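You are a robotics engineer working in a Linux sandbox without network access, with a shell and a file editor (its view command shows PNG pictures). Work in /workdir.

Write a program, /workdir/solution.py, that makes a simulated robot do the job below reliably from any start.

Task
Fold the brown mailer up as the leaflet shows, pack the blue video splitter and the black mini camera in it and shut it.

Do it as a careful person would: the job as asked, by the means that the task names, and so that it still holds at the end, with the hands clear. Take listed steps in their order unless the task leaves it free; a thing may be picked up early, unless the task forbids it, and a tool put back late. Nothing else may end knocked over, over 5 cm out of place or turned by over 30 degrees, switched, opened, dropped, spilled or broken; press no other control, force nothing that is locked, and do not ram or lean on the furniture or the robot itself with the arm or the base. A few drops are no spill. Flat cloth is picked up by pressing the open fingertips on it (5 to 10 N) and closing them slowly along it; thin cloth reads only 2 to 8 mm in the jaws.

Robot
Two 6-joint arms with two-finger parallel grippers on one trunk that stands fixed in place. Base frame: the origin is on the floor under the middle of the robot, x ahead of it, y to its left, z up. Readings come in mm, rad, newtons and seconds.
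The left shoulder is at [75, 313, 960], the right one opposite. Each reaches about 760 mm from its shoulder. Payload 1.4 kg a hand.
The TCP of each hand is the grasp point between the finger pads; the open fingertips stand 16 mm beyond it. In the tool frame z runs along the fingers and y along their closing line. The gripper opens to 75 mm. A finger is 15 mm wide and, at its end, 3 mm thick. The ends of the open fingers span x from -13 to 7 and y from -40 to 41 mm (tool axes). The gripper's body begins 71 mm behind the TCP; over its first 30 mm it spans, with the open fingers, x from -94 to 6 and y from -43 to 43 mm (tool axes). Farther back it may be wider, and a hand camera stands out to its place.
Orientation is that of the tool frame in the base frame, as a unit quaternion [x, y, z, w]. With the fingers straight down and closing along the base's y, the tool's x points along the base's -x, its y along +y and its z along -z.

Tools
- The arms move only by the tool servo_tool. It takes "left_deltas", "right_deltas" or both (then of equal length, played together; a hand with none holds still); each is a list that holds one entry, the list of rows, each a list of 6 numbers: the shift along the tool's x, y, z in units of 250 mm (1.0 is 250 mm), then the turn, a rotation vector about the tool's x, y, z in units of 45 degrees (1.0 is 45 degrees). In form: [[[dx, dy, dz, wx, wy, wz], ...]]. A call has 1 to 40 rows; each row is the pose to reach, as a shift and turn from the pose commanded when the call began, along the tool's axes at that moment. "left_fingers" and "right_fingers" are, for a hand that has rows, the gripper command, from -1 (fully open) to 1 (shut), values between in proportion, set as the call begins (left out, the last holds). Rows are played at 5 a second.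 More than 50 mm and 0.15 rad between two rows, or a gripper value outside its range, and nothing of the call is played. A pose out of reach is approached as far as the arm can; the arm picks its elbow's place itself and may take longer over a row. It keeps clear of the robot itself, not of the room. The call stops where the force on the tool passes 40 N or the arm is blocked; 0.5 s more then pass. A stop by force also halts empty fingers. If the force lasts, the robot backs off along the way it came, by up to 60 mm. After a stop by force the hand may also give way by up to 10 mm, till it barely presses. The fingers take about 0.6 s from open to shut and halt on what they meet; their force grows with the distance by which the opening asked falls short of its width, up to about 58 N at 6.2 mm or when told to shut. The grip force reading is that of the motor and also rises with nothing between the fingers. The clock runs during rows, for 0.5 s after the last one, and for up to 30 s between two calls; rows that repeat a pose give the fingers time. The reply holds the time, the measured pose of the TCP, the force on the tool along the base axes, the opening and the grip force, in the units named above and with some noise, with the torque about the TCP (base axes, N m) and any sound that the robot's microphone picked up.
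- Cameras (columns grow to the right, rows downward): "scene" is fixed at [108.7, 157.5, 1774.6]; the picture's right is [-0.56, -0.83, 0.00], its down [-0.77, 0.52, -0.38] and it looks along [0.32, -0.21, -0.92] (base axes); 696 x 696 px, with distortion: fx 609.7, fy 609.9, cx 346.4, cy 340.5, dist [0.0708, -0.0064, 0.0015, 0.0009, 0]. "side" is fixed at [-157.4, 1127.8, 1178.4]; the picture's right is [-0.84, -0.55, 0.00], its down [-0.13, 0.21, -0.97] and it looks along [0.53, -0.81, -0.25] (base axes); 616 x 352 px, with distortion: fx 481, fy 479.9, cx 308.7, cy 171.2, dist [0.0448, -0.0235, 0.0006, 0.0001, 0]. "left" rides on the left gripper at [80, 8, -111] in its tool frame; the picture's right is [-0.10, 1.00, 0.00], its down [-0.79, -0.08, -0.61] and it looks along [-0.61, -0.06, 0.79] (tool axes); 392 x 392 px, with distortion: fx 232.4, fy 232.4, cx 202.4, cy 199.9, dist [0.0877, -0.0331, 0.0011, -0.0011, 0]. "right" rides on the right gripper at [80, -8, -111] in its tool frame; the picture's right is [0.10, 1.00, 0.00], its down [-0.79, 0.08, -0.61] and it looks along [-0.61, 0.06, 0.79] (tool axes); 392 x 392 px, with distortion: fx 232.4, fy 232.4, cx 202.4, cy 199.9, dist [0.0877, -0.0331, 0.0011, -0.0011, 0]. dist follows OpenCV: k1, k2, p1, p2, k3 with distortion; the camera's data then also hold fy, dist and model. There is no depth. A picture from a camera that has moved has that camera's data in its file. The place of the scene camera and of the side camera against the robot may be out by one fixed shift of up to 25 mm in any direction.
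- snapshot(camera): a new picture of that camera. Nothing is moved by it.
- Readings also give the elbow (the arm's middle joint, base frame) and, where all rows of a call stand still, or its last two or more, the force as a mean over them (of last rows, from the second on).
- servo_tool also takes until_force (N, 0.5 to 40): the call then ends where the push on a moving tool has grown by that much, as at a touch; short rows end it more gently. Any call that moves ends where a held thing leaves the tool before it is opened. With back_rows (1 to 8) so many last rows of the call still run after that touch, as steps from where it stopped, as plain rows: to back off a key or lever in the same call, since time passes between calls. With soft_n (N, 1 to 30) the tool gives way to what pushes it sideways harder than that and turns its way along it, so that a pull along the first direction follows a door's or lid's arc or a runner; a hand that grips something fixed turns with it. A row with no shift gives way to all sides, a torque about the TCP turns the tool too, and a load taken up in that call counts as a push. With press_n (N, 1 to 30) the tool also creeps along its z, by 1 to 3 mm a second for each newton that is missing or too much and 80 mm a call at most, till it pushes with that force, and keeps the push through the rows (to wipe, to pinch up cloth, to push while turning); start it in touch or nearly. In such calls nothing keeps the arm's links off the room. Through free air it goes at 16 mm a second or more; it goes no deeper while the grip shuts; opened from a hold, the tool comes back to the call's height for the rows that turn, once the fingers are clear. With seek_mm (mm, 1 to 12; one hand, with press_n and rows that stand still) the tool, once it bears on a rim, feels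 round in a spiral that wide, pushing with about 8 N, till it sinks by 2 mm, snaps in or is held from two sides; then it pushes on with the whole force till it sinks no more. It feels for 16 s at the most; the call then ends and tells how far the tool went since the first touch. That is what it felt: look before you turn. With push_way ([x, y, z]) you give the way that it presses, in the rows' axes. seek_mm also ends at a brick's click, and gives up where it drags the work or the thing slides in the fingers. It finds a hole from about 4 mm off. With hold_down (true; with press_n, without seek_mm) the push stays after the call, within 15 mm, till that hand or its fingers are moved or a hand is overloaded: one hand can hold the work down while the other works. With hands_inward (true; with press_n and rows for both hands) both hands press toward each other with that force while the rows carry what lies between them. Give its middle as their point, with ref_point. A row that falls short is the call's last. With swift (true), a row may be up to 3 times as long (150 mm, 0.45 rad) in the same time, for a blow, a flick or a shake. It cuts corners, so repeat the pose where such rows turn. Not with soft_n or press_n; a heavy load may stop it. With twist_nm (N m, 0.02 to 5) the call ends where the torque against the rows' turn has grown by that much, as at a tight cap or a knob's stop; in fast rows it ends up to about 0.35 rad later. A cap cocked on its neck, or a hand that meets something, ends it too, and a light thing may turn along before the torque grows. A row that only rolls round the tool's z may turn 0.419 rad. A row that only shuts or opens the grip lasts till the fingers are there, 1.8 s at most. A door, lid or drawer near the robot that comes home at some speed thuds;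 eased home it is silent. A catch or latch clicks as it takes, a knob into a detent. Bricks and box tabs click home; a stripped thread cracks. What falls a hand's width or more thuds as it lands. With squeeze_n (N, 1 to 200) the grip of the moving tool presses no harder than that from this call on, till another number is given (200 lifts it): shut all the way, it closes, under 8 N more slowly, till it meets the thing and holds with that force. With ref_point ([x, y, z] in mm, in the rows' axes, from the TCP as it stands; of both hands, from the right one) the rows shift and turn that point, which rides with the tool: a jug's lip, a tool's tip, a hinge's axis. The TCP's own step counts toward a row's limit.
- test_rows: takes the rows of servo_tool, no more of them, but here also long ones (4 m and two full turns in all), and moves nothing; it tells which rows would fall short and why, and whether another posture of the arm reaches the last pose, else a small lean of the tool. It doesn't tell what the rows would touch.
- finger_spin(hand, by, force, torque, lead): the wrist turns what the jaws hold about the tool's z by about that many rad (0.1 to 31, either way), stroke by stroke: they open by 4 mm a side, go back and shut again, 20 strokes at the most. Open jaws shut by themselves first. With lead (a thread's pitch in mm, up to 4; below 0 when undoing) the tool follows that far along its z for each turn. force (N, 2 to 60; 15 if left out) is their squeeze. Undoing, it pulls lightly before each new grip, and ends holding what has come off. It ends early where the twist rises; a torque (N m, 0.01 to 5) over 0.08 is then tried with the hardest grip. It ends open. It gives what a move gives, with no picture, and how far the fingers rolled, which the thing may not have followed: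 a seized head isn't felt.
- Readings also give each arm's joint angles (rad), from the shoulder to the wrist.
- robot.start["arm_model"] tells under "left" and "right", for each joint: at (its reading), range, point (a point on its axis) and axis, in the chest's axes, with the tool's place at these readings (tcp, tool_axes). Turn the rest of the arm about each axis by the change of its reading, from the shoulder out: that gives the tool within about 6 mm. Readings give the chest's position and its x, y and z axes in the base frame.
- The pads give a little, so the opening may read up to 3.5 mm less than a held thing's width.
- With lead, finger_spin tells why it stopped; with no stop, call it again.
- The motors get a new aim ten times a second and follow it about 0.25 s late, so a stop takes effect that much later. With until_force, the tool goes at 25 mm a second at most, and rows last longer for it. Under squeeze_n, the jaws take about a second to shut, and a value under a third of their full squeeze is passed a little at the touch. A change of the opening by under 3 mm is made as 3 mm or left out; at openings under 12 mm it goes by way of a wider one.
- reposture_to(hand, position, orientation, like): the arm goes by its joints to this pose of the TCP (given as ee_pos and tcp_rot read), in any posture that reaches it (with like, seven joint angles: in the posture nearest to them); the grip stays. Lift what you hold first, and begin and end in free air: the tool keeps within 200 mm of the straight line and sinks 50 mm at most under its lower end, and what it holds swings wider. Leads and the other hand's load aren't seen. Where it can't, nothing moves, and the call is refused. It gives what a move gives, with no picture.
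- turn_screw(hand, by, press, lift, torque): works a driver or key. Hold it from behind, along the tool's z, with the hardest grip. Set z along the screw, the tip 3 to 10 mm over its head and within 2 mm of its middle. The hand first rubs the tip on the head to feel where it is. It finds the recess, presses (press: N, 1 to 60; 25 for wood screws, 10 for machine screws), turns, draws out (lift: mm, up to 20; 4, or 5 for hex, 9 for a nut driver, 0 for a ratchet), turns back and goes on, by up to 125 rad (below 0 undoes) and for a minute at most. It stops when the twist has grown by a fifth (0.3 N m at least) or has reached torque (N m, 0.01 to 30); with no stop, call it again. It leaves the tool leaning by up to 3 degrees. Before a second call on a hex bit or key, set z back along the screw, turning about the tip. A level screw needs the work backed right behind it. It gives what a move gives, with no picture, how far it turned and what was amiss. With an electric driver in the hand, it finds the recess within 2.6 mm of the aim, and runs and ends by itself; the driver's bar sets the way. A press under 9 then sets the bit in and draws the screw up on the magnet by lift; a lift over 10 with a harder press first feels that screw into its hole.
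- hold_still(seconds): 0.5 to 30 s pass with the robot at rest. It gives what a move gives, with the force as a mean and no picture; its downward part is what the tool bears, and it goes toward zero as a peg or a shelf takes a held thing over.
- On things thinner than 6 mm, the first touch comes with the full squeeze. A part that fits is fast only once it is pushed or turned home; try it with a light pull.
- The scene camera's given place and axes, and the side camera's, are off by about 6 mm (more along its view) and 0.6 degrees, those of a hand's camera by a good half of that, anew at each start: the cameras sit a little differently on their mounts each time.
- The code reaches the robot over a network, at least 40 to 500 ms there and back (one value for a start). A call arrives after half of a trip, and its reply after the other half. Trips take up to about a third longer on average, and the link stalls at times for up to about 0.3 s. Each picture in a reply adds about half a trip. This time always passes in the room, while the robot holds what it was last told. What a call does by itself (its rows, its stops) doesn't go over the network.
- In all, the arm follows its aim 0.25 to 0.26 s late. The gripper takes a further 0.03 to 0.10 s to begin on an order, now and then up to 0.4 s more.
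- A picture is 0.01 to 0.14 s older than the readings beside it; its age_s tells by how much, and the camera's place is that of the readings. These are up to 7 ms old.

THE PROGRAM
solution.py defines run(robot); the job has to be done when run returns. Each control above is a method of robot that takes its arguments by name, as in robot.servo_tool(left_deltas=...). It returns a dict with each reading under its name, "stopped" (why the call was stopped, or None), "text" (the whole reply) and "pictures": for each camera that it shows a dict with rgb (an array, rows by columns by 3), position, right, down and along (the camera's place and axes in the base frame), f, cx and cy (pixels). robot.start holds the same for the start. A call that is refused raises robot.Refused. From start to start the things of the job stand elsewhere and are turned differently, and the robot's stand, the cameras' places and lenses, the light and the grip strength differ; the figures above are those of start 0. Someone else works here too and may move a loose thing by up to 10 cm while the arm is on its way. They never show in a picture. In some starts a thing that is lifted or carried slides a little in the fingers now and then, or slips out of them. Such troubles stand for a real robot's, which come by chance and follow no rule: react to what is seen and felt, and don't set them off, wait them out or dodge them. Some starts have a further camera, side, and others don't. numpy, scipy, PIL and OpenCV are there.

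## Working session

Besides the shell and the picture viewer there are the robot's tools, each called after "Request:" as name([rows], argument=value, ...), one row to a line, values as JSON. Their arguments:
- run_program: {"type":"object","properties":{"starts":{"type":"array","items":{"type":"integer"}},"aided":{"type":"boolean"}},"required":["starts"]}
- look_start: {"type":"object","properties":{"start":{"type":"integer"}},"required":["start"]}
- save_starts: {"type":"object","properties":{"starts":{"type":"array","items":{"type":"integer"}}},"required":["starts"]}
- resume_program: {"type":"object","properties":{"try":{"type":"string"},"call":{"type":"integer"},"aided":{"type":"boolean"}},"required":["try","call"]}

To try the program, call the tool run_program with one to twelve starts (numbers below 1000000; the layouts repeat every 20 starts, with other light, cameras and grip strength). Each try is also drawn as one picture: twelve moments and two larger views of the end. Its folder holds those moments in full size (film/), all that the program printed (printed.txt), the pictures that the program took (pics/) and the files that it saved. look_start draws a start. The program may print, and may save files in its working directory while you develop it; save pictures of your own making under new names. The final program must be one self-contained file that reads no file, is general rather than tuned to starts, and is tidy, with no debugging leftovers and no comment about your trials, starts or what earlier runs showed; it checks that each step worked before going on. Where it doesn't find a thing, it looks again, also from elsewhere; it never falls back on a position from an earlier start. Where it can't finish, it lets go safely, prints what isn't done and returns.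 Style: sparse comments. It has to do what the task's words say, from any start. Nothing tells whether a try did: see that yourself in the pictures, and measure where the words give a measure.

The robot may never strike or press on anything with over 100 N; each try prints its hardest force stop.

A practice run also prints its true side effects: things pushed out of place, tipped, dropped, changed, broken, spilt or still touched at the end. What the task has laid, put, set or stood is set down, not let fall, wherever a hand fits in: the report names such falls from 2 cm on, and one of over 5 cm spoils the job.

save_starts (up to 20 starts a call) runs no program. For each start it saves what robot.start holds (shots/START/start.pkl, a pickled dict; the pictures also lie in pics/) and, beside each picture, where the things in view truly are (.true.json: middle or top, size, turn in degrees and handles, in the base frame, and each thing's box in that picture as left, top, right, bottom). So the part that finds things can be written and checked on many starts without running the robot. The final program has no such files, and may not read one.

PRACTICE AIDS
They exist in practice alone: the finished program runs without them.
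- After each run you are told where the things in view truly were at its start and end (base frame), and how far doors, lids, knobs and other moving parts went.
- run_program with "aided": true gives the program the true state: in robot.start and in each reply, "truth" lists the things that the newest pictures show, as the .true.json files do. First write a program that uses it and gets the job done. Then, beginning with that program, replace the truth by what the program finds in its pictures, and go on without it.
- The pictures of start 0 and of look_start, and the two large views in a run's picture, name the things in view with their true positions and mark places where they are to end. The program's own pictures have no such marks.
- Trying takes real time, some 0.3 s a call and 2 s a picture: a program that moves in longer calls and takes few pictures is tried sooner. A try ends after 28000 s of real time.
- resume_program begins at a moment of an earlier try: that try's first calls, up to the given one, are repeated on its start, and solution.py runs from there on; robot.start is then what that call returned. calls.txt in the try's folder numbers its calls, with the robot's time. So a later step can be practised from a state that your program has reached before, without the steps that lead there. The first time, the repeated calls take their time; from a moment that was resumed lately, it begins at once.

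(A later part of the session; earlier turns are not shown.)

```bash
cd /workdir/dev && cat p2_eye.py
```

```text
# ---------------------------------------------------------------- the mailer's shape

U, V, Z = np.eye(3)
CARD = 3.


def blank():
    """Each panel: parent, the way it lies from its crease, and its outline, which begins with that crease."""
    wall = lambda s: [(-105, 59 * s), (105, 59 * s), (105, 127 * s), (-105, 127 * s)]
    corner = [(92, 285), (89.5, 293.5), (84, 300), (75, 303)]
    panels = {'base': (None, V, [(-108.5, -59), (108.5, -59), (108.5, 59), (-108.5, 59)]),
              'front': ('base', -V, wall(-1)), 'back': ('base', V, wall(1)),
              'lid': ('back', V, [(-97, 127), (97, 127), (97, 241.3), (-97, 241.3)]),
              'flap': ('lid', V, [(-92, 241.3), (92, 241.3)] + corner + [(-u, v) for u, v in corner[::-1]])}
    for h, s in (('left', -1), ('right', 1)):
        put = lambda points, t=1: [(u * s, v * t) for u, v in points]
        ear = [(105, 125.5), (105, 62), (155, 62), (159, 66), (159, 110), (133, 124)]
        panels[h + ' front ear'] = ('front', s * U, put(ear, -1))
        panels[h + ' back ear'] = ('back', s * U, put(ear))
        panels[h + ' wing'] = ('lid', s * U, put([(97, 235), (97, 130), (112, 133), (128, 143), (143, 158.5), (156, 179), (156, 214)]))
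        panels[h + ' outer'] = ('base', s * U, put([(108.5, 59.4), (108.5, -59.4), (176.3, -59.4), (176.3, 59.4)]))
        panels[h + ' top'] = (h + ' outer', s * U, put([(176.3, 55), (176.3, -55), (183.1, -55), (183.1, 55)]))
        panels[h + ' inner'] = (h + ' top', s * U, put([(183.1, 55), (183.1, -55), (249.5, -54), (249.5, 54)]))
    return {k: (parent, way, np.array([(u, v, CARD / 2) for u, v in outline])) for k, (parent, way, outline) in panels.items()}


PANELS = blank()
NAMES = list(PANELS)
SLOTS = [np.array([(s * u, t * v, CARD / 2) for u, v in ((99.5, 20), (104, 20), (104, 43), (99.5, 43))])
         for s in (-1, 1) for t in (-1, 1)]


def hinged(folds):
    """Turn and shift of each panel from its place in the flat blank."""
    poses = {}
    for a, (name, (parent, way, outline)) in zip(folds, PANELS.items()):
        R, t = poses[parent] if parent else (np.eye(3), np.zeros(3))
        fold = rx(a * way[1]) if way[1] else ry(-a * way[0])
        poses[name] = R @ fold, t + R @ (outline[0] - fold @ outline[0])
    return np.array([p[0] for p in poses.values()]), np.array([p[1] for p in poses.values()])


def sides(outline):
    """Start, end and outward normal of each side of a convex outline."""
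    a, b = outline, np.roll(outline, -1, 0)
    n = np.cross(b - a, Z) / np.linalg.norm(b - a, axis=1)[:, None]
    return a, b, n * np.sign(((a - outline.mean(0)) * n).sum(1))[:, None]


def inside(outline, points, margin=0.):
    a, _, n = sides(outline)
    return (points @ n.T - (a * n).sum(1)).max(-1) < margin


def marks(gap=5.):
    """Points along all edges: panel, place, outward normal, and the panel that folds there (-1 on a cut edge)."""
    rows = []
    for k, (name, (parent, _, outline)) in enumerate(PANELS.items()):
        for shape, sign in [(outline, 1)] + [(slot, -1) for slot in SLOTS if not parent]:
            for a, b, n in zip(*sides(shape)):
                count = round(np.linalg.norm(b - a) / gap)
                for p in a + (b - a) * (np.arange(count)[:, None] + .5) / max(count, 1):
                    joined = [j for j, other in enumerate(PANELS.values()) if j != k and inside(other[2], p + .5 * n)]
                    if not (name == 'front' and abs(p[0]) < 12 and p[1] < -100):
                        rows.append((k, p, sign * n, max(k, joined[0]) if joined else -1))
    return [np.array(column) for column in zip(*rows)]


OWNER, PLACE, OUTWARD, CREASE = marks()


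# ---------------------------------------------------------------- seeing

class View:
    """A picture and the camera that took it."""

    def __init__(self, picture):
        self.eye = np.array(picture['position'], float)
        self.axes = Rot.from_matrix(np.array([picture[k] for k in ('right', 'down', 'along')]).T).as_matrix()
        self.focal, self.middle = vec(picture['f'], picture.get('fy', picture['f'])), vec(picture['cx'], picture['cy'])
        self.dist = np.array(picture.get('dist', [0] * 5), float)
        self.rgb = cv2.GaussianBlur(picture['rgb'].astype(np.float32), (0, 0), .7)
        self.size = vec(*self.rgb.shape[1::-1])
        self.light = np.log(self.rgb.mean(2) + 8)
        self.warm = np.log((self.rgb[..., 0] + 8) / (self.rgb[..., 2] + 8))
        top = self.rgb.max(2)
        self.dark = top < .3 * np.percentile(top, 92)
        solid = cv2.morphologyEx(self.dark.astype(np.uint8), cv2.MORPH_OPEN, np.ones((7, 7)))
        self.hidden = cv2.dilate(solid, np.ones((9, 9))).astype(np.float32)
        self.tone = np.percentile(self.warm[self.hidden == 0], 85)

    def project(self, points, eye=None, axes=None):
        d = (points - (self.eye if eye is None else eye)) @ (self.axes if axes is None else axes)
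        depth = np.maximum(d[..., 2], .3 * np.linalg.norm(d, axis=-1))
        x, y = d[..., 0] / depth, d[..., 1] / depth
        k1, k2, p1, p2 = self.dist[:4]
        r = np.minimum(x * x + y * y, 1.8)
        s = 1 + k1 * r + k2 * r * r
        return self.middle + self.focal * np.stack([x * s + 2 * p1 * x * y + p2 * (r + 2 * x * x),
                                                    y * s + p1 * (r + 2 * y * y) + 2 * p2 * x * y], -1)

    def ground(self, pixel, z, eye, axes):
        ray = axes @ np.r_[cv2.undistortPoints(((pixel - self.middle) / self.focal)[None, None], np.eye(3), self.dist).ravel(), 1]
        return eye + ray * (z - eye[2]) / min(ray[2], -.01)

    def sample(self, image, pixels, border=0):
        p = pixels.astype(np.float32)
        return cv2.remap(image, p[..., 0], p[..., 1], cv2.INTER_LINEAR, borderValue=border)

    def table_end(self, eye, axes):
        """The y at which the bright table top ends on the right, or None."""
        x, y = np.meshgrid(np.arange(300, 640, 8.), np.arange(-100, -460, -3.), indexing='ij')
        pixels = self.project(np.stack([x, y, np.full(x.shape, TABLE)], -1), eye, axes)
        bright = self.sample(self.rgb.mean(2), np.clip(pixels, 0, self.size - 1))
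        drop = np.median(bright[:, :-4] - bright[:, 4:], 0) / np.median(bright[:, :10])
        return y[0, 2 + drop.argmax()] if drop.max() > .25 else None

    def fingertip(self, guess):
        x, y = int(guess[0]) - 16, int(guess[1]) - 14
        patch = cv2.resize(self.rgb[y:y + 36, x:x + 33].max(2), None, fx=4, fy=4, interpolation=cv2.INTER_CUBIC)
        mask = (patch < np.percentile(patch, (8, 70)).mean()).astype(np.uint8)
        mask = cv2.morphologyEx(mask, cv2.MORPH_OPEN, cv2.getStructuringElement(cv2.MORPH_ELLIPSE, (13, 13)))
        count, label = cv2.connectedComponents(mask)
        rows, columns = np.nonzero(label == np.bincount(label[-1], minlength=count + 1)[1:].argmax() + 1)
        near = (rows > rows.min(initial=999) + 4) & (rows < rows.min(initial=999) + 16)
        return vec(x + (columns[near].mean() + .5) / 4 - .5, y + rows.min() / 4 - .5) if near.any() else vec(0, 0)

    def edges(self, folds, eye, axes):
        """The marks in sight from eye, in the mailer's frame, and what lies round each."""
        R, t = hinged(folds)
        face = np.sign(((eye - t) * R[:, :, 2]).sum(1) - CARD / 2)
        flat = PLACE + Z * CARD / 2 * face[OWNER, None]
        points = np.einsum('nij,nj->ni', R[OWNER], flat) + t[OWNER]
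        outward = np.einsum('nij,nj->ni', R[OWNER], OUTWARD)
        sight = points - eye
        far = np.linalg.norm(sight, axis=1)
        pixels = self.project(points, eye, axes)
        k = np.flatnonzero((np.abs(np.r_[folds, 90])[CREASE] > 35) & (np.abs((sight * R[OWNER, :, 2]).sum(1)) > .1 * far)
                           & ((pixels > 4) & (pixels < self.size - 5)).all(1))
        covered, backed = np.zeros((2, len(k)), bool)
        rays = np.array([sight[k] + 2.5 * outward[k], sight[k] - 2.5 * outward[k]])
        for j, (_, _, outline) in enumerate(PANELS.values()):
            origin, way = (eye - t[j]) @ R[j], rays @ R[j]
            s = (CARD / 2 - origin[2]) / np.where(np.abs(way[..., 2]) < 1e-6, 1e-6, way[..., 2])
            hit = inside(outline, origin + s[..., None] * way) & (OWNER[k] != j) & (s > 0)
            covered |= hit[1] & (s[1] < 1) | hit[0] & (s[0] < 1 - 8 / far[k])
            backed |= hit[0]
        k, backed = k[~covered], backed[~covered]
        along = self.project(points[k] + np.cross(R[OWNER[k], :, 2], outward[k]), eye, axes) - pixels[k]
        normal = along[:, ::-1] * (1, -1) / (np.linalg.norm(along, axis=1)[:, None] + 1e-9)
        normal *= np.sign(((self.project(points[k] + outward[k], eye, axes) - pixels[k]) * normal).sum(1))[:, None]
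        cut = (CREASE[k] < 0) & ((sight[k] * outward[k]).sum(1) < -.15 * far[k])
        return Edges(k, flat[k], points[k], pixels[k], normal, backed, cut)

    def response(self, edges, span):
        """How much each place along each mark's normal looks like the end of a card face."""
        steps = np.arange(-span - 2, span + 2.1, .5)
        line = edges.pixels[:, None] + steps[:, None] * edges.normal[:, None]
        side = edges.normal[:, None, ::-1] * (1, -1)
        light, warm = (sum(self.sample(image, line + k * side) for k in (-1.2, 0, 1.2)) / 3 for image in (self.light, self.warm))
        dim, pale = light[:, 1:-7] - light[:, 7:-1], warm[:, 1:-7] - warm[:, 7:-1]
        brown = np.clip((np.maximum(warm[:, :-8], warm[:, 1:-7]) - self.tone + .42) / .2, 0, 1)
        value = np.where(edges.cut[:, None], np.maximum(dim, 0) / .5 + pale / .6,
                         np.where(edges.backed[:, None], np.abs(dim) / .25, pale / .3))
        clear = self.sample(self.hidden, line, 1) < .1
        clear = clear[:, :-8] & clear[:, 8:]
        return steps[4:-4], np.tanh(np.maximum(value, 0)) * brown * clear, clear


Edges = namedtuple('Edges', 'number flat points pixels normal backed cut')
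POSE, FOLDS = slice(0, 3), slice(33, 33 + len(NAMES))
ERRORS = {'scene': slice(3, 9), 'left': slice(9, 21), 'right': slice(21, 33)}
SLACK = vec(1.5, 1.5, 1.5, .4, .4, .4)


class Belief:
    """The mailer's place and folds, and the errors of the scene camera and the arms, with their covariance."""

    def __init__(self):
        arm = np.r_[.8, 1.2, 1.5, 2.2, 1.8, 2.5, SLACK]
        self.P = np.diag(np.r_[9, 9, 3, 14, 14, 16, .8, .8, .8, arm, arm, np.full(len(NAMES), .1)] ** 2)
        self.x = np.zeros(len(self.P))
        self.mount = {h: vec(80, 8 * SIGN[h], -111) for h in HANDS}

    def frame(self, x=None):
        x = self.x if x is None else x
        return vec(x[0], x[1], TABLE), rz(x[2])

    def fold(self, name):
        return self.x[FOLDS][NAMES.index(name)]

    def expect(self, folds, doubt=6):
        for name, angle in folds.items():
            self.reset(FOLDS.start + NAMES.index(name), angle, doubt)

    def reset(self, k, value, doubt):
        self.x[k], self.P[k], self.P[:, k] = value, 0, 0
        self.P[k, k] = np.diag(doubt ** 2) if isinstance(k, slice) else doubt ** 2

    def stir(self, shift, turn):
        self.P[POSE, POSE] += np.diag(vec(shift, shift, turn) ** 2)
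        self.P[FOLDS, FOLDS] += np.diag(np.where(np.abs(self.x[FOLDS]) > 5, 1.5, .1))

    def camera(self, view, name, q, x):
        """The camera's place and axes in the base frame."""
        error = x[ERRORS[name]]
        tilt = ex(np.radians(error[-3:]))
        if name == 'scene':
            return view.eye + error[:3], tilt @ view.axes
        tip, R = fk(name, q + np.radians(error[:6]))[:2]
        return tip + error[6:9] + tilt @ R @ (self.mount[name] - TIP), tilt @ R @ fk(name, q)[1].T @ view.axes

    def relative(self, view, name, q, x):
        (origin, turn), (eye, axes) = self.frame(x), self.camera(view, name, q, x)
        return turn.T @ (eye - origin), turn.T @ axes

    def gauge(self, view, h, q, width):
        """Finds where a hand's camera sits from its open fingertips."""
        axes = fk(h, q)[1].T @ view.axes
        tips = np.array([(6.6, s * (width / 2 + 1.9), 16) for s in (-1, 1)])
        seen = np.array([view.fingertip(p) for p in view.project(tips, self.mount[h], axes)])
        found = least_squares(lambda eye: (view.project(tips, eye, axes) - seen).ravel(), self.mount[h])
        good = np.abs(found.fun).max() < 1 and np.linalg.norm(found.x - self.mount[h]) < 14
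        if good:
            self.mount[h] = found.x
        return good

    def match(self, view, name, q, x):
        """Fits the edges from the guess x: the state, its covariance, and which marks were found and which in the open."""
        used = np.r_[POSE, ERRORS[name], FOLDS]
        prior, P = np.linalg.inv(self.P), self.P

        def image(x, edges):
            R, t = hinged(x[FOLDS])
            k = OWNER[edges.number]
            return view.project(np.einsum('nij,nj->ni', R[k], edges.flat) + t[k], *self.relative(view, name, q, x))

        for share in (1, .55, .3, .15, .08):
            edges = view.edges(x[FOLDS], *self.relative(view, name, q, x))
            if len(edges.number) < 12:
                return self.x, self.P, edges.number[:0], edges.number
            J = np.zeros((len(edges.number), len(x)))
            for k in used:
                J[:, k] = ((image(x + np.eye(len(x))[k] * .01, edges) - edges.pixels) * edges.normal).sum(1) * 100
            doubt = np.clip(np.sqrt(((J @ self.P) * J).sum(1)), 0, 14) * share
            steps, value, clear = view.response(edges, int(2 * doubt.max()) + 3)
            move = np.zeros(len(x))
            for narrow in (1.2, .9, .7, .55, .45):
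                width = np.hypot(doubt * narrow, 1.1)
                like = value ** 3 * np.exp(-.5 * ((steps - (J @ move)[:, None]) / width[:, None]) ** 2)
                total = like.sum(1)
                weight = .3 * total / (total + .25) / (1.8 + .15 * width ** 2)
                P = np.linalg.inv(prior + J.T @ (J * weight[:, None]))
                move = P @ (J.T @ (weight * (like * steps).sum(1) / (total + 1e-9)) + prior @ (self.x - x))
            x = x + move
        near = np.abs(steps - (J @ move)[:, None]) <= 1.5
        return x, P, edges.number[(value * near).max(1) > .35], edges.number[(clear & near).any(1)]

    def sweep(self, view, name, q, shift, turn, best=3):
        """The likeliest places of the mailer within this shift and turn of the believed one."""
        edges = view.edges(self.x[FOLDS], *self.relative(view, name, q, self.x))
        keep = np.flatnonzero(~edges.backed)
        keep = keep[::len(keep) // 130 + 1]
        if len(keep) < 10:
            return []
        eye, axes = self.camera(view, name, q, self.x)
        step = max(shift / 22, 3)
        scale = view.focal[0] / np.linalg.norm(eye - self.frame()[0]) * step
        warm = cv2.GaussianBlur(np.clip(view.warm, view.tone - .4, view.tone), (0, 0), max(scale * .5, 1))
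        grid = np.arange(-shift, shift + 1, step)
        shifts = np.stack(np.meshgrid(grid, grid, [0]), -1).reshape(-1, 3)
        guesses = []
        for a in np.arange(-turn, turn + .1, step / 2.5):
            points = edges.points[keep] @ rz(self.x[2] + a).T + self.frame()[0]
            pixels = view.project(points + shifts[:, None], eye, axes)
            c, s = np.cos(np.radians(a)), np.sin(np.radians(a))
            across = edges.normal[keep] @ vec((c, -s), (s, c)) * (scale * .8 + 1)
            step_down = view.sample(warm, pixels - across) - view.sample(warm, pixels + across)
            score = (np.clip(step_down, -.1, .3) * (view.sample(view.hidden, pixels, 1) < .5)).sum(1)
            guesses.append((score.max(), *shifts[score.argmax(), :2], a))
        chosen = []
        for _, *move in sorted(guesses, reverse=True):
            if all(np.abs((np.array(move) - other) * (1, 1, 2.5)).max() > 2.5 * step for other in chosen):
                chosen.append(np.array(move))
        return [self.x + np.r_[move, np.zeros(len(self.x) - 3)] for move in chosen[:best]]

    def scan(self, view, name, q, x, panel, angles):
        """The angle of this panel's fold that explains the picture best, and by what lead over distant ones."""
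        x, seat, scores = x.copy(), self.relative(view, name, q, x), []
        for x[FOLDS.start + NAMES.index(panel)] in angles:
            edges = view.edges(x[FOLDS], *seat)
            _, value, clear = view.response(edges, 2) if len(edges.number) else (0, np.zeros((0, 1)), np.zeros((0, 1)))
            scores.append((value.max(1) - .35 * clear.any(1)).sum())
        best = np.argmax(scores)
        return angles[best], scores[best] - max(np.array(scores)[np.abs(angles - angles[best]) > 14], default=0)
```

```bash
cd /workdir/dev && cat p3_base.py p4_fold.py
```

```text
# ---------------------------------------------------------------- looking and moving in the mailer's frame

SIDE = {'left': -1, 'right': 1}
OTHER = {'left': 'right', 'right': 'left'}
NONE = np.zeros(3)


def stance(h, yaw=0, front=0, out=0):
    """Hand orientation in the mailer's frame: camera turned outward, hand leaning to the front and outward."""
    s = SIDE[h]
    return ry(s * out) @ rx(front) @ rz(s * yaw - 90) @ np.diag([1., -1, -1])


def spoke(way, angle):
    return way * np.cos(np.radians(angle)) + Z * np.sin(np.radians(angle))


class Worker:
    def __init__(self, robot):
        self.body, self.belief = Body(robot), Belief()
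        self.arm = self.body.arm

    def world(self, p, O, f=NONE, *own):
        origin, turn = self.belief.frame()
        return (origin + turn @ np.array(p, float), turn @ O, (np.reshape(f, (-1, 3)) @ turn.T).ravel(), *own)

    def local(self, p):
        origin, turn = self.belief.frame()
        return (p - origin) @ turn

    def tip(self, h):
        return self.local(self.arm[h].tip)

    def aim(self, h):
        return self.local(self.arm[h].aim[0]), self.belief.frame()[1].T @ self.arm[h].aim[1]

    def go(self, ways, jaws=None, **options):
        return self.body.move({h: [self.world(*w) for w in way] for h, way in ways.items()}, jaws, **options)

    def lean(self, h, points, yaw=0, out=0, least=0):
        """The least lean to the front at which the hand reaches all these points."""
        margin = lambda front: min(ik(h, *self.world(p, stance(h, yaw, front, out))[:2])[1] for p in points)
        leans = range(least, 56, 4)
        return next((a for a in leans if margin(a) > .12), max(leans, key=margin))

    def up(self, h, z=100):
        p, O = self.aim(h)
        return [((p[0], p[1], max(z, p[2])), O)]

    def see(self, name, shift=0, turn=0, view=None):
        """Takes a picture and fits the mailer to it, allowing for this much shift and turn."""
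        belief = self.belief
        view = view or View(self.body.look(name))
        q = self.arm[name].q if name in HANDS else None
        if name in HANDS:
            self.arm[name].anchor()
            belief.reset(slice(ERRORS[name].stop - 6, ERRORS[name].stop), 0, SLACK)
        belief.stir(min(shift, 6) + .5, min(turn, 3) + .3)
        good = lambda fit: len(fit[2]) > max(40, .6 * len(fit[3]))
        fit = belief.match(view, name, q, belief.x)
        if not good(fit) or shift > 6:
            kept, spread = belief.x, belief.P.copy()
            belief.stir(8, 3)
            for guess in belief.sweep(view, name, q, max(shift, 40), max(turn, 14)):
                belief.x = guess
                fit = max(fit, belief.match(view, name, q, guess), key=lambda f: len(f[2]) - 8 * (f is not fit))
            belief.x, belief.P = kept, spread
        self.last = (view, name, q, fit)
        if good(fit):
            belief.x, belief.P = fit[:2]
            for h in HANDS:
                self.arm[h].correct(belief.x[ERRORS[h]])
        return good(fit)

    def check(self, h):
        """Looks from a hand before it touches the mailer, which must be about where it was."""
        before = self.belief.x[POSE].copy()
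        if not (self.see(h, 3, 1) or self.see('scene', 110, 25)) or np.abs((self.belief.x[POSE] - before) * (1, 1, 2)).max() > 25:
            raise Upset

    def measure(self, name, panel, low, high):
        """The angle of a fold that may lie anywhere in this range."""
        belief, view = self.belief, View(self.body.look(name))
        self.see(name, 5, 2, view)
        q = self.arm[name].q if name in HANDS else None
        angle, self.lead = belief.scan(view, name, q, belief.x, panel, np.arange(low, high + 1, 3.))
        belief.expect({panel: angle}, 3)
        if not self.see(name, view=view) and name in HANDS:
            self.see('scene', 110, 25)
            return self.measure('scene', panel, low, high)
        return belief.fold(panel)

    def survey(self):
        spot = lambda x, y: (vec(x, y, 1000), DOWN, NONE)
        self.body.move({h: [spot(min(arm.tip[0], 250), arm.tip[1])] for h, arm in self.arm.items()}, {h: 75 for h in HANDS})
        for camera, y in (('scene', 290), ('scene', 400), ('left', 170), ('right', 170)):
            self.body.move({h: [spot(235, y * SIGN[h])] for h in HANDS})
            self.belief.reset(POSE, (370, 0, -90), vec(30, 30, 5))
            if self.see(camera, 180, 60):
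                break
        else:
            raise Failed('the mailer was not found')
        view = View(self.body.look('scene'))
        self.edge = view.table_end(*self.belief.camera(view, 'scene', None, self.belief.x)) or self.belief.x[1] - 300
        for h in HANDS:
            s = SIDE[h]
            self.body.move({h: [spot(250, 200 * SIGN[h])]})
            O = stance(h, 0, self.lean(h, [(85 * s, 15, 150)]), 0)
            self.go({h: [((85 * s, 15, 150), O)]}, rest=1)
            view = View(self.body.look(h))
            self.belief.gauge(view, h, self.arm[h].q, self.arm[h].width)
            if not self.see(h, view=view):
                self.see('scene', 110, 25)
            if h == 'left':
                self.go({h: [((-150, 30, 150), stance(h, 0, 10, 5))]})

    def rise(self, *hands, z=110):
        low = [h for h in hands if self.aim(h)[0][2] < z - 30]
        if low:
            self.go({h: self.up(h, z) for h in low})

    def back_off(self, *hands):
        """Takes the load off these hands, frees what they pinch and draws them back."""
        for h in hands:
            self.arm[h].halt()
        self.go({h: [self.aim(h)] for h in hands}, {h: max(self.arm[h].width + 8, 30) for h in hands if self.arm[h].width > 1}, rest=3)
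        self.go({h: [(self.aim(h)[0] - 30 * self.aim(h)[1][:, 2], self.aim(h)[1])] for h in hands}, step=20)
        self.go({h: [(self.up(h, 120)[0][0] + 20 * Z, self.aim(h)[1])] for h in hands}, step=25, rest=1)

    def insist(self, what, step, *hands, tries=4):
        """Repeats a step until it reports success."""
        for _ in range(tries):
            try:
                if step():
                    return
            except Upset:
                self.back_off(*hands)
        raise Failed(what)

    def pinch(self, h, least=1):
        self.go({}, {h: 0}, rest=3)
        if not least < self.arm[h].width < least + 8:
            self.go({}, {h: 40}, rest=2)
            raise Upset

    def pressing(self, u, v, O, force):
        return [((u, v, 100), O), ((u, v, 22), O), ((u, v, 6), O, NONE, 8), ((u, v, 3), O, -force * Z, 8)]


# ---------------------------------------------------------------- folding

class Folder(Worker):
    def pry(self, h, hinge, way, length, O, force, lift, upto):
        """Lands an open finger beside a flat panel, leans its pad on the edge and raises it by friction."""
        outer = 16 * O[:, 1] * np.sign(O[:, 1] @ way)
        pad = lambda p, f=NONE, *own: (p - outer, O, np.r_[f, np.cross(outer, f)], *own)
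        hinge = hinge * (1, 1, 0)
        spot = hinge + way * (length + 6)
        self.go({h: [pad(spot + 35 * Z), pad(spot + 10 * Z, NONE, 15)]}, {h: 32}, rest=1)
        self.check(h)
        self.go({h: [pad(spot + 2 * Z, NONE, 5), pad(spot, -2 * Z, 5)]})
        hinge[2] = (self.tip(h) + outer)[2]
        for k in range(3):
            self.go({h: [pad(hinge + way * (length - 2), -(3 + k) * way - (2 - .5 * k) * Z, 3)]})
            reach = (self.tip(h) + outer - hinge) @ way
            if reach < length:
                break
        row = lambda a, share=1: pad(hinge + spoke(way, a) * (reach - 1), -force * spoke(way, a) + spoke(way, a + 90) * lift * share)
        start = np.degrees(15 / length)
        self.go({h: [pad(hinge + way * (reach - 1), -force * way - 2 * Z)] * 2 + [row(start * k, k) for k in (.25, .5, .75, 1)]})
        if np.linalg.norm(self.tip(h) + outer - hinge) > reach - 14:
            self.go({h: [row(a) for a in np.linspace(start, upto, 7)[1:]]}, step=10, rest=1)
        end = self.tip(h) + outer
        self.go({h: [pad(end - 4 * Z + 6 * way), pad(end + 20 * way), pad(end + 22 * way + 16 * Z)]}, step=12)

    def lift(self, h, hinge, way, length, O, force, lift, angles, width):
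        """Leans a pad on the edge of a panel that stands a little off the table, and raises it further."""
        outer = width / 2 * O[:, 1] * np.sign(O[:, 1] @ way)
        depth = min(length * spoke(way, angles[0])[2] - 3, 16)
        pad = lambda a, gap, f=NONE: (hinge + length * spoke(way, a) - depth * (Z + way * abs(O[2, 1])) + gap * way - outer,
                                      O, np.r_[f, np.cross(outer, f)])
        row = lambda a, share: pad(a, -1, -force * spoke(way, a) + spoke(way, a + 90) * lift * share)
        self.go({h: [(pad(angles[0], 14)[0] + 40 * Z, O), pad(angles[0], 14)]}, {h: width}, step=25)
        self.go({h: [pad(angles[0], 0), row(angles[0], 0)] + [row(a, 1) for a in np.linspace(*angles, 9)[1:]]}, step=10, rest=2)
        p = self.tip(h)
        self.go({h: [(p + 8 * way - 6 * Z, O), (p + 34 * way - 6 * Z, O), (p + 36 * way + 20 * Z, O)]}, step=15)

    def arc(self, hinge, way, length, angles, O, push, overlap=13):
        """Carries a raised panel round its crease: by its edge while it rises, by its face from there on."""
        def row(a):
            p = length * spoke(way, a) - overlap * Z + 4 * way if a < 90 else (length - overlap) * spoke(way, a) + 4 * spoke(way, a - 90)
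            along = max(a + 90, 150)
            return np.maximum(hinge + p, (-999, -999, 6)), O(a), push * spoke(way, along) / np.sin(np.radians(along - a))
        return [row(a) for a in angles]

    def back_ear(self, h):
        s, o, name = SIDE[h], OTHER[h], h + ' back ear'
        hinge, way = vec(105 * s, 82, CARD / 2), s * U
        front = self.lean(h, [(172 * s, 82, 90), (65 * s, 82, 90)], out=10, least=4)
        O = lambda a: stance(h, 0, front, np.interp(a, (90, 150), (15, 5)))
        hold = stance(o, 15, self.lean(o, [(-62 * s, 40, 100)], 15, 14), 14)
        pressing = self.pressing(-62 * s, 40, hold, 18)
        holding = np.linalg.norm(self.aim(o)[0] - pressing[-1][0]) < 12
        self.go({h: self.up(h) + [((150 * s, 82, 90), O(0))], o: pressing[-1:] if holding else self.up(o) * 3 + pressing}, {h: 0, o: 0})
        if self.belief.fold(name) < 14:
            self.pry(h, hinge, way, 54, O(0), 4.5, 1.8, 60)
            self.belief.expect({name: 24}, 10)
        a = self.measure(h, name, 0, 100)
        if a >= 14:
            rows = self.arc(hinge, way, 54, np.linspace(a, 170, 10), O, 2)
            start = rows[0][0] + 16 * way
            self.go({h: [(start + 30 * Z, O(a)), (start, O(a))] + rows + [((65 * s, 82, 7), O(170), -4 * Z)]}, {h: 0}, step=20, rest=4)
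            self.go({h: self.arc(hinge, way, 54, (150, 125, 100, 80), O, 0) + [((128 * s, 82, 85), O(0))]}, step=25)
            self.belief.expect({name: 92}, 6)
            return self.measure(h, name, 0, 120) > 76

    def ear_pose(self, h, wall, front):
        """The hand on a back ear, with the back wall at this angle."""
        O = stance(h, 0, front)
        return vec(105 * SIDE[h], 59, 1.5) + 52 * spoke(V, 46 + wall) + 10 * O[:, 2], O

    def ear_lean(self, h, wall):
        return self.lean(h, [self.ear_pose(h, wall, 0)[0] + Z * z for z in (0, 70)], least=int(max(wall - 60, -12)))

    def take_ear(self, h):
        lean = self.ear_lean(h, self.belief.fold('back'))
        off = lambda d: (self.ear_pose(h, self.belief.fold('back'), lean)[0] - d * stance(h, 0, lean)[:, 2], stance(h, 0, lean))

        def take():
            self.rise(h)
            self.go({h: self.up(h, 110) + [off(80), off(42)]}, {h: 45}, rest=1)
            self.check(h)
            self.go({h: [off(0)]}, step=20)
            self.pinch(h)
            return True
        self.insist('the back wall was not raised', take, h)
        return lean

    def leave_ear(self, h):
        p, O = self.aim(h)
        self.go({h: [(p, O)]}, {h: 35}, rest=2)
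        self.go({h: [(p - 40 * O[:, 2] + 10 * Z, O), (p - 50 * O[:, 2] + 35 * Z, rx(6) @ O)]})

    def raise_back(self, lean, goal=None):
        """Both hands turn the back wall upright by its ears, stroke by stroke, and carry the mailer to the goal."""
        wall, start = self.belief.fold('back'), self.belief.x[POSE].copy()
        pose = lambda h, more=0: self.ear_pose(h, wall + more, lean[h] + more)
        while True:
            gain, ways = min(92 - wall, 58 - max(lean.values())), {h: [] for h in HANDS}
            for k in np.linspace(.125, 1, 8):
                if goal is not None:
                    self.belief.x[POSE] = start + (goal - start) * np.clip((k - .25) / .75, 0, 1)
                for h in HANDS:
                    ways[h].append(self.world(*pose(h, gain * min(1, k * 1.15)), -2.5 * Z))
            self.body.move(ways, step=25, rest=2)
            wall, goal, lean = wall + gain, None, {h: a + gain for h, a in lean.items()}
            self.belief.expect({'back': wall}, 4)
            if wall > 89:
                return lean
            for h in HANDS:
                self.go({h: [pose(h)]}, {h: 24}, rest=1)
                lean[h] = self.ear_lean(h, wall)
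                self.go({h: [pose(h)]})
                self.go({}, {h: 0}, rest=3)

    def rock(self, way, edge, beyond, force, angle):
        """Both hands tilt the mailer over an edge of its base, so that the table bends the panel beyond that edge."""
        held, pivot = {h: self.aim(h) for h in HANDS}, edge * way

        def row(h, a, share):
            R, f = ex(np.cross(Z, way) * np.radians(a)), -force * share * Z
            p = pivot + R @ (held[h][0] - pivot)
            return p - (1.2 * way + abs(way[0]) * V) * a, R @ held[h][1], np.r_[f, np.cross((beyond * way - (p - pivot) * np.abs(way)), f)]
        angles = np.linspace(0, angle, 8)
        self.go({h: [row(h, a, min(a / 12, 1)) for a in angles] for h in HANDS}, rest=6)
        self.go({h: [row(h, a, .5) for a in angles[-2::-1]] for h in HANDS})

    def square_up(self):
        goal = vec(392, max(np.interp(self.edge, (-372, -222), (-15, 100)), self.edge + 322), -90)
        lean = self.raise_back({h: self.take_ear(h) for h in HANDS}, goal)
        self.rock(-V, 59, 38, 3.5, 40)
        self.leave_ear('right')
        self.go({'left': [self.ear_pose('left', 92 - less, lean['left'] - less) for less in (12, 24, 34)]})
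        self.belief.expect({'back': 58, 'front': 15}, 4)
        self.see('right', 12, 4) or self.see('scene', 60, 15)
        hold = stance('right', 90, 0, 25)
        self.go({'right': self.up('right', 120) + [((85, 10, 120), hold)] + self.pressing(52, 33, hold, 28)}, {'right': 24})
        self.leave_ear('left')
        self.belief.expect({'back': 43}, 6)
        return self.measure('left', 'back', 0, 70) > 25

    def front_wall(self):
        h, hinge = 'left', vec(-62, -59, CARD / 2)
        low = stance(h, 90, 14, 5)
        aside = [((-120, -50, 110), stance(h, 60, 6, 15))] if self.aim(h)[0][1] > -40 else []
        self.go({h: self.up(h, 110) + aside + [((-62, -115, 80), low)]}, {h: 40}, rest=1)
        a = self.measure(h, 'front', 0, 90)
        if a < 24:
            self.lift(h, hinge, -V, 68, low, 4.5, 4, (a, 72), 40)
            self.belief.expect({'front': 30}, 10)
            a = self.measure(h, 'front', 0, 60)
        if a > 18:
            O = lambda a: stance(h, 90, np.interp(a, (25, 60, 90, 150), (10, 14, 14, 5)), np.interp(a, (20, 90), (10, 25)))
            rows = self.arc(hinge, -V, 68, np.linspace(a, 170, 12), O, 4.5)
            start = rows[0][0] - 14 * V
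            self.go({h: [(start + 30 * Z, O(a)), (start, O(a))] + rows + [((-62, -8, 7), O(170), -8 * Z)]}, {h: 0}, step=20, rest=5)
            self.go({h: self.arc(hinge, -V, 68, (150, 125, 100, 80), O, 0) + [((-72, -85, 105), O(80))]}, step=25)
            self.belief.expect({'front': 92}, 6)
            return self.measure(h, 'front', 0, 120) > 76

    def pinch_front(self, h):
        O = stance(h, 90, 0, 25)
        grip = lambda z: (vec(72 * SIDE[h], -59, 1.5) + 40 * spoke(-V, self.belief.fold('front')) + z * Z, O)
        self.go({h: self.up(h, 110) + [grip(68), grip(42)]}, {h: 50}, rest=1)
        self.check(h)
        self.go({h: [grip(0)]}, step=25)
        self.pinch(h)
        self.go({h: [(*grip(0), -10 * Z)]})
        return True

    def leave_front(self, h):
        p, O = self.aim(h)
        self.go({h: [(p, O)]})
        self.go({}, {h: 45}, rest=1)
        self.go({h: [(p + 70 * Z, O)]})

    def front_ear(self, h):
        s, name, O = SIDE[h], h + ' front ear', stance(h, 10, 8, 10)
        at = lambda out, back, z=44: ((s * (105 + out), -59 + back, z), O)
        self.rise(h)
        self.go({h: self.up(h, 115) + [at(38, -42, 115), at(38, -42, 80)]}, {h: 0})
        self.check(h)
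        path = [at(38, -42), at(38, -15), at(30, 10), at(15, 27), at(0, 32), at(-20, 28), at(-34, 18)]
        self.go({h: path + [(*at(-39, 8), -3 * V)]}, step=20, rest=5)
        self.go({h: path[:3:-1] + [at(16, 32), at(22, 28, 110)]}, step=25)
        self.belief.expect({name: 92}, 6)
        return self.measure(h, name, 0, 120) > 76

    def front_ears(self):
        for h in HANDS:
            self.insist('the front wall was not held', lambda: self.pinch_front(h), h)
            if h == 'right':
                self.leave_front('left')
            self.insist('a front ear is not folded', lambda: self.front_ear(OTHER[h]), OTHER[h])

    def hold_back_wall(self):
        lean = {'left': self.take_ear('left')}
        self.leave_front('right')
        lean['right'] = self.take_ear('right')
        self.raise_back(lean)
        for h in HANDS:
            self.rock(SIDE[h] * U, 108.5, 30, 2, 38)
            self.belief.expect({h + ' outer': 14}, 4)
        self.go({'right': [(*self.aim('right'), -14 * Z)]})
        self.leave_ear('left')

    def side_wall(self, h):
        s, v = SIDE[h], -12
        way, foot = s * U, vec(108.5 * s, v, CARD / 2)
        O = lambda a: stance(h, 0, np.interp(a, (20, 60), (8, 25)), 12)
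        self.go({h: self.up(h, 120) + [((200 * s, v - 10, 110), O(60)), ((215 * s, v - 10, 100), O(0))]}, {h: 60}, rest=1)
        a = self.measure(h, h + ' outer', 0, 60)
        if a < 20:
            self.lift(h, foot, way, 141, O(0), 2.2, 1.2, (a, 68), 60)
            self.belief.expect({h + ' outer': 30}, 6)
            self.belief.expect({h + ' top': 2, h + ' inner': 2}, 4)
            a = self.measure(h, h + ' outer', 0, 60)
        if a < 15:
            return False
        rows = self.arc(foot, way, 141, np.linspace(a, 92, 8), O, 1.2, 17)
        start = rows[0][0] + 14 * way
        self.go({h: [(start + 30 * Z, O(a)), (start, O(a))] + rows}, {h: 0}, step=22)
        O, clicks = stance(h, 0, 25, 0), self.body.clicks
        inner = lambda u, z, width, f=NONE: (vec((u + width / 2) * s, v, z), O, f)
        self.go({h: [inner(92, 110, 0, -2 * way), inner(82, 98, 0, -2 * way - Z)]}, step=12)
        self.go({h: [inner(78, 95, 60, -2 * way - Z)]}, {h: 60}, step=12, rest=1)
        self.go({h: [inner(77, 74, 60, -way - 4 * Z), inner(72, 55, 60, -4 * Z), inner(70, 38, 60, -3 * Z)]}, step=12)
        v, O = 34, stance(h, 0, 47, 0)
        self.go({h: [inner(80, 33, 42, -Z)]}, {h: 42}, step=12, rest=1)
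        self.go({h: [inner(105, 31, 0)]}, {h: 0}, step=8, rest=3)
        self.go({}, {h: 0}, rest=1, squeeze_n=6)
        for rows in ([inner(105, 26, 0, -12 * Z), inner(105, 18, 0, -16 * Z)], [inner(105, 16, 0, -24 * Z)]):
            if self.body.clicks < clicks + 2:
                self.go({h: rows}, step=3, rest=3)
        self.go({h: [(self.tip(h) + 4 * Z, O)]})
        self.go({h: [inner(105, 32, 0)]}, {h: 30}, squeeze_n=200, rest=1)
        self.go({h: [self.side_pose(h, 0)]}, step=20)
        self.belief.expect({h + name: 90 for name in (' outer', ' top', ' inner', ' front ear', ' back ear')}, 2)
        return self.body.clicks >= clicks + 2

    def side_pose(self, h, back):
        O = stance(h, 0, 42)
        return vec(105 * SIDE[h], -8, 50) - back * O[:, 2], O

    def side_walls(self):
        self.insist('the left wall is not locked', lambda: self.side_wall('left'), 'left', tries=2)
        self.pinch('left', 5)
        self.go({'left': [(*self.side_pose('left', 0), -10 * Z)]})
        self.leave_ear('right')
        self.insist('the right wall is not locked', lambda: self.side_wall('right'), 'right', tries=2)
        self.go({'left': [self.side_pose('left', 0)]})
        self.go({}, {'left': 30}, rest=1)
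        self.go({h: [self.side_pose(h, 90)] for h in HANDS})
        self.belief.expect({'back': 90, 'front': 90}, 1)
        self.folded = True
```

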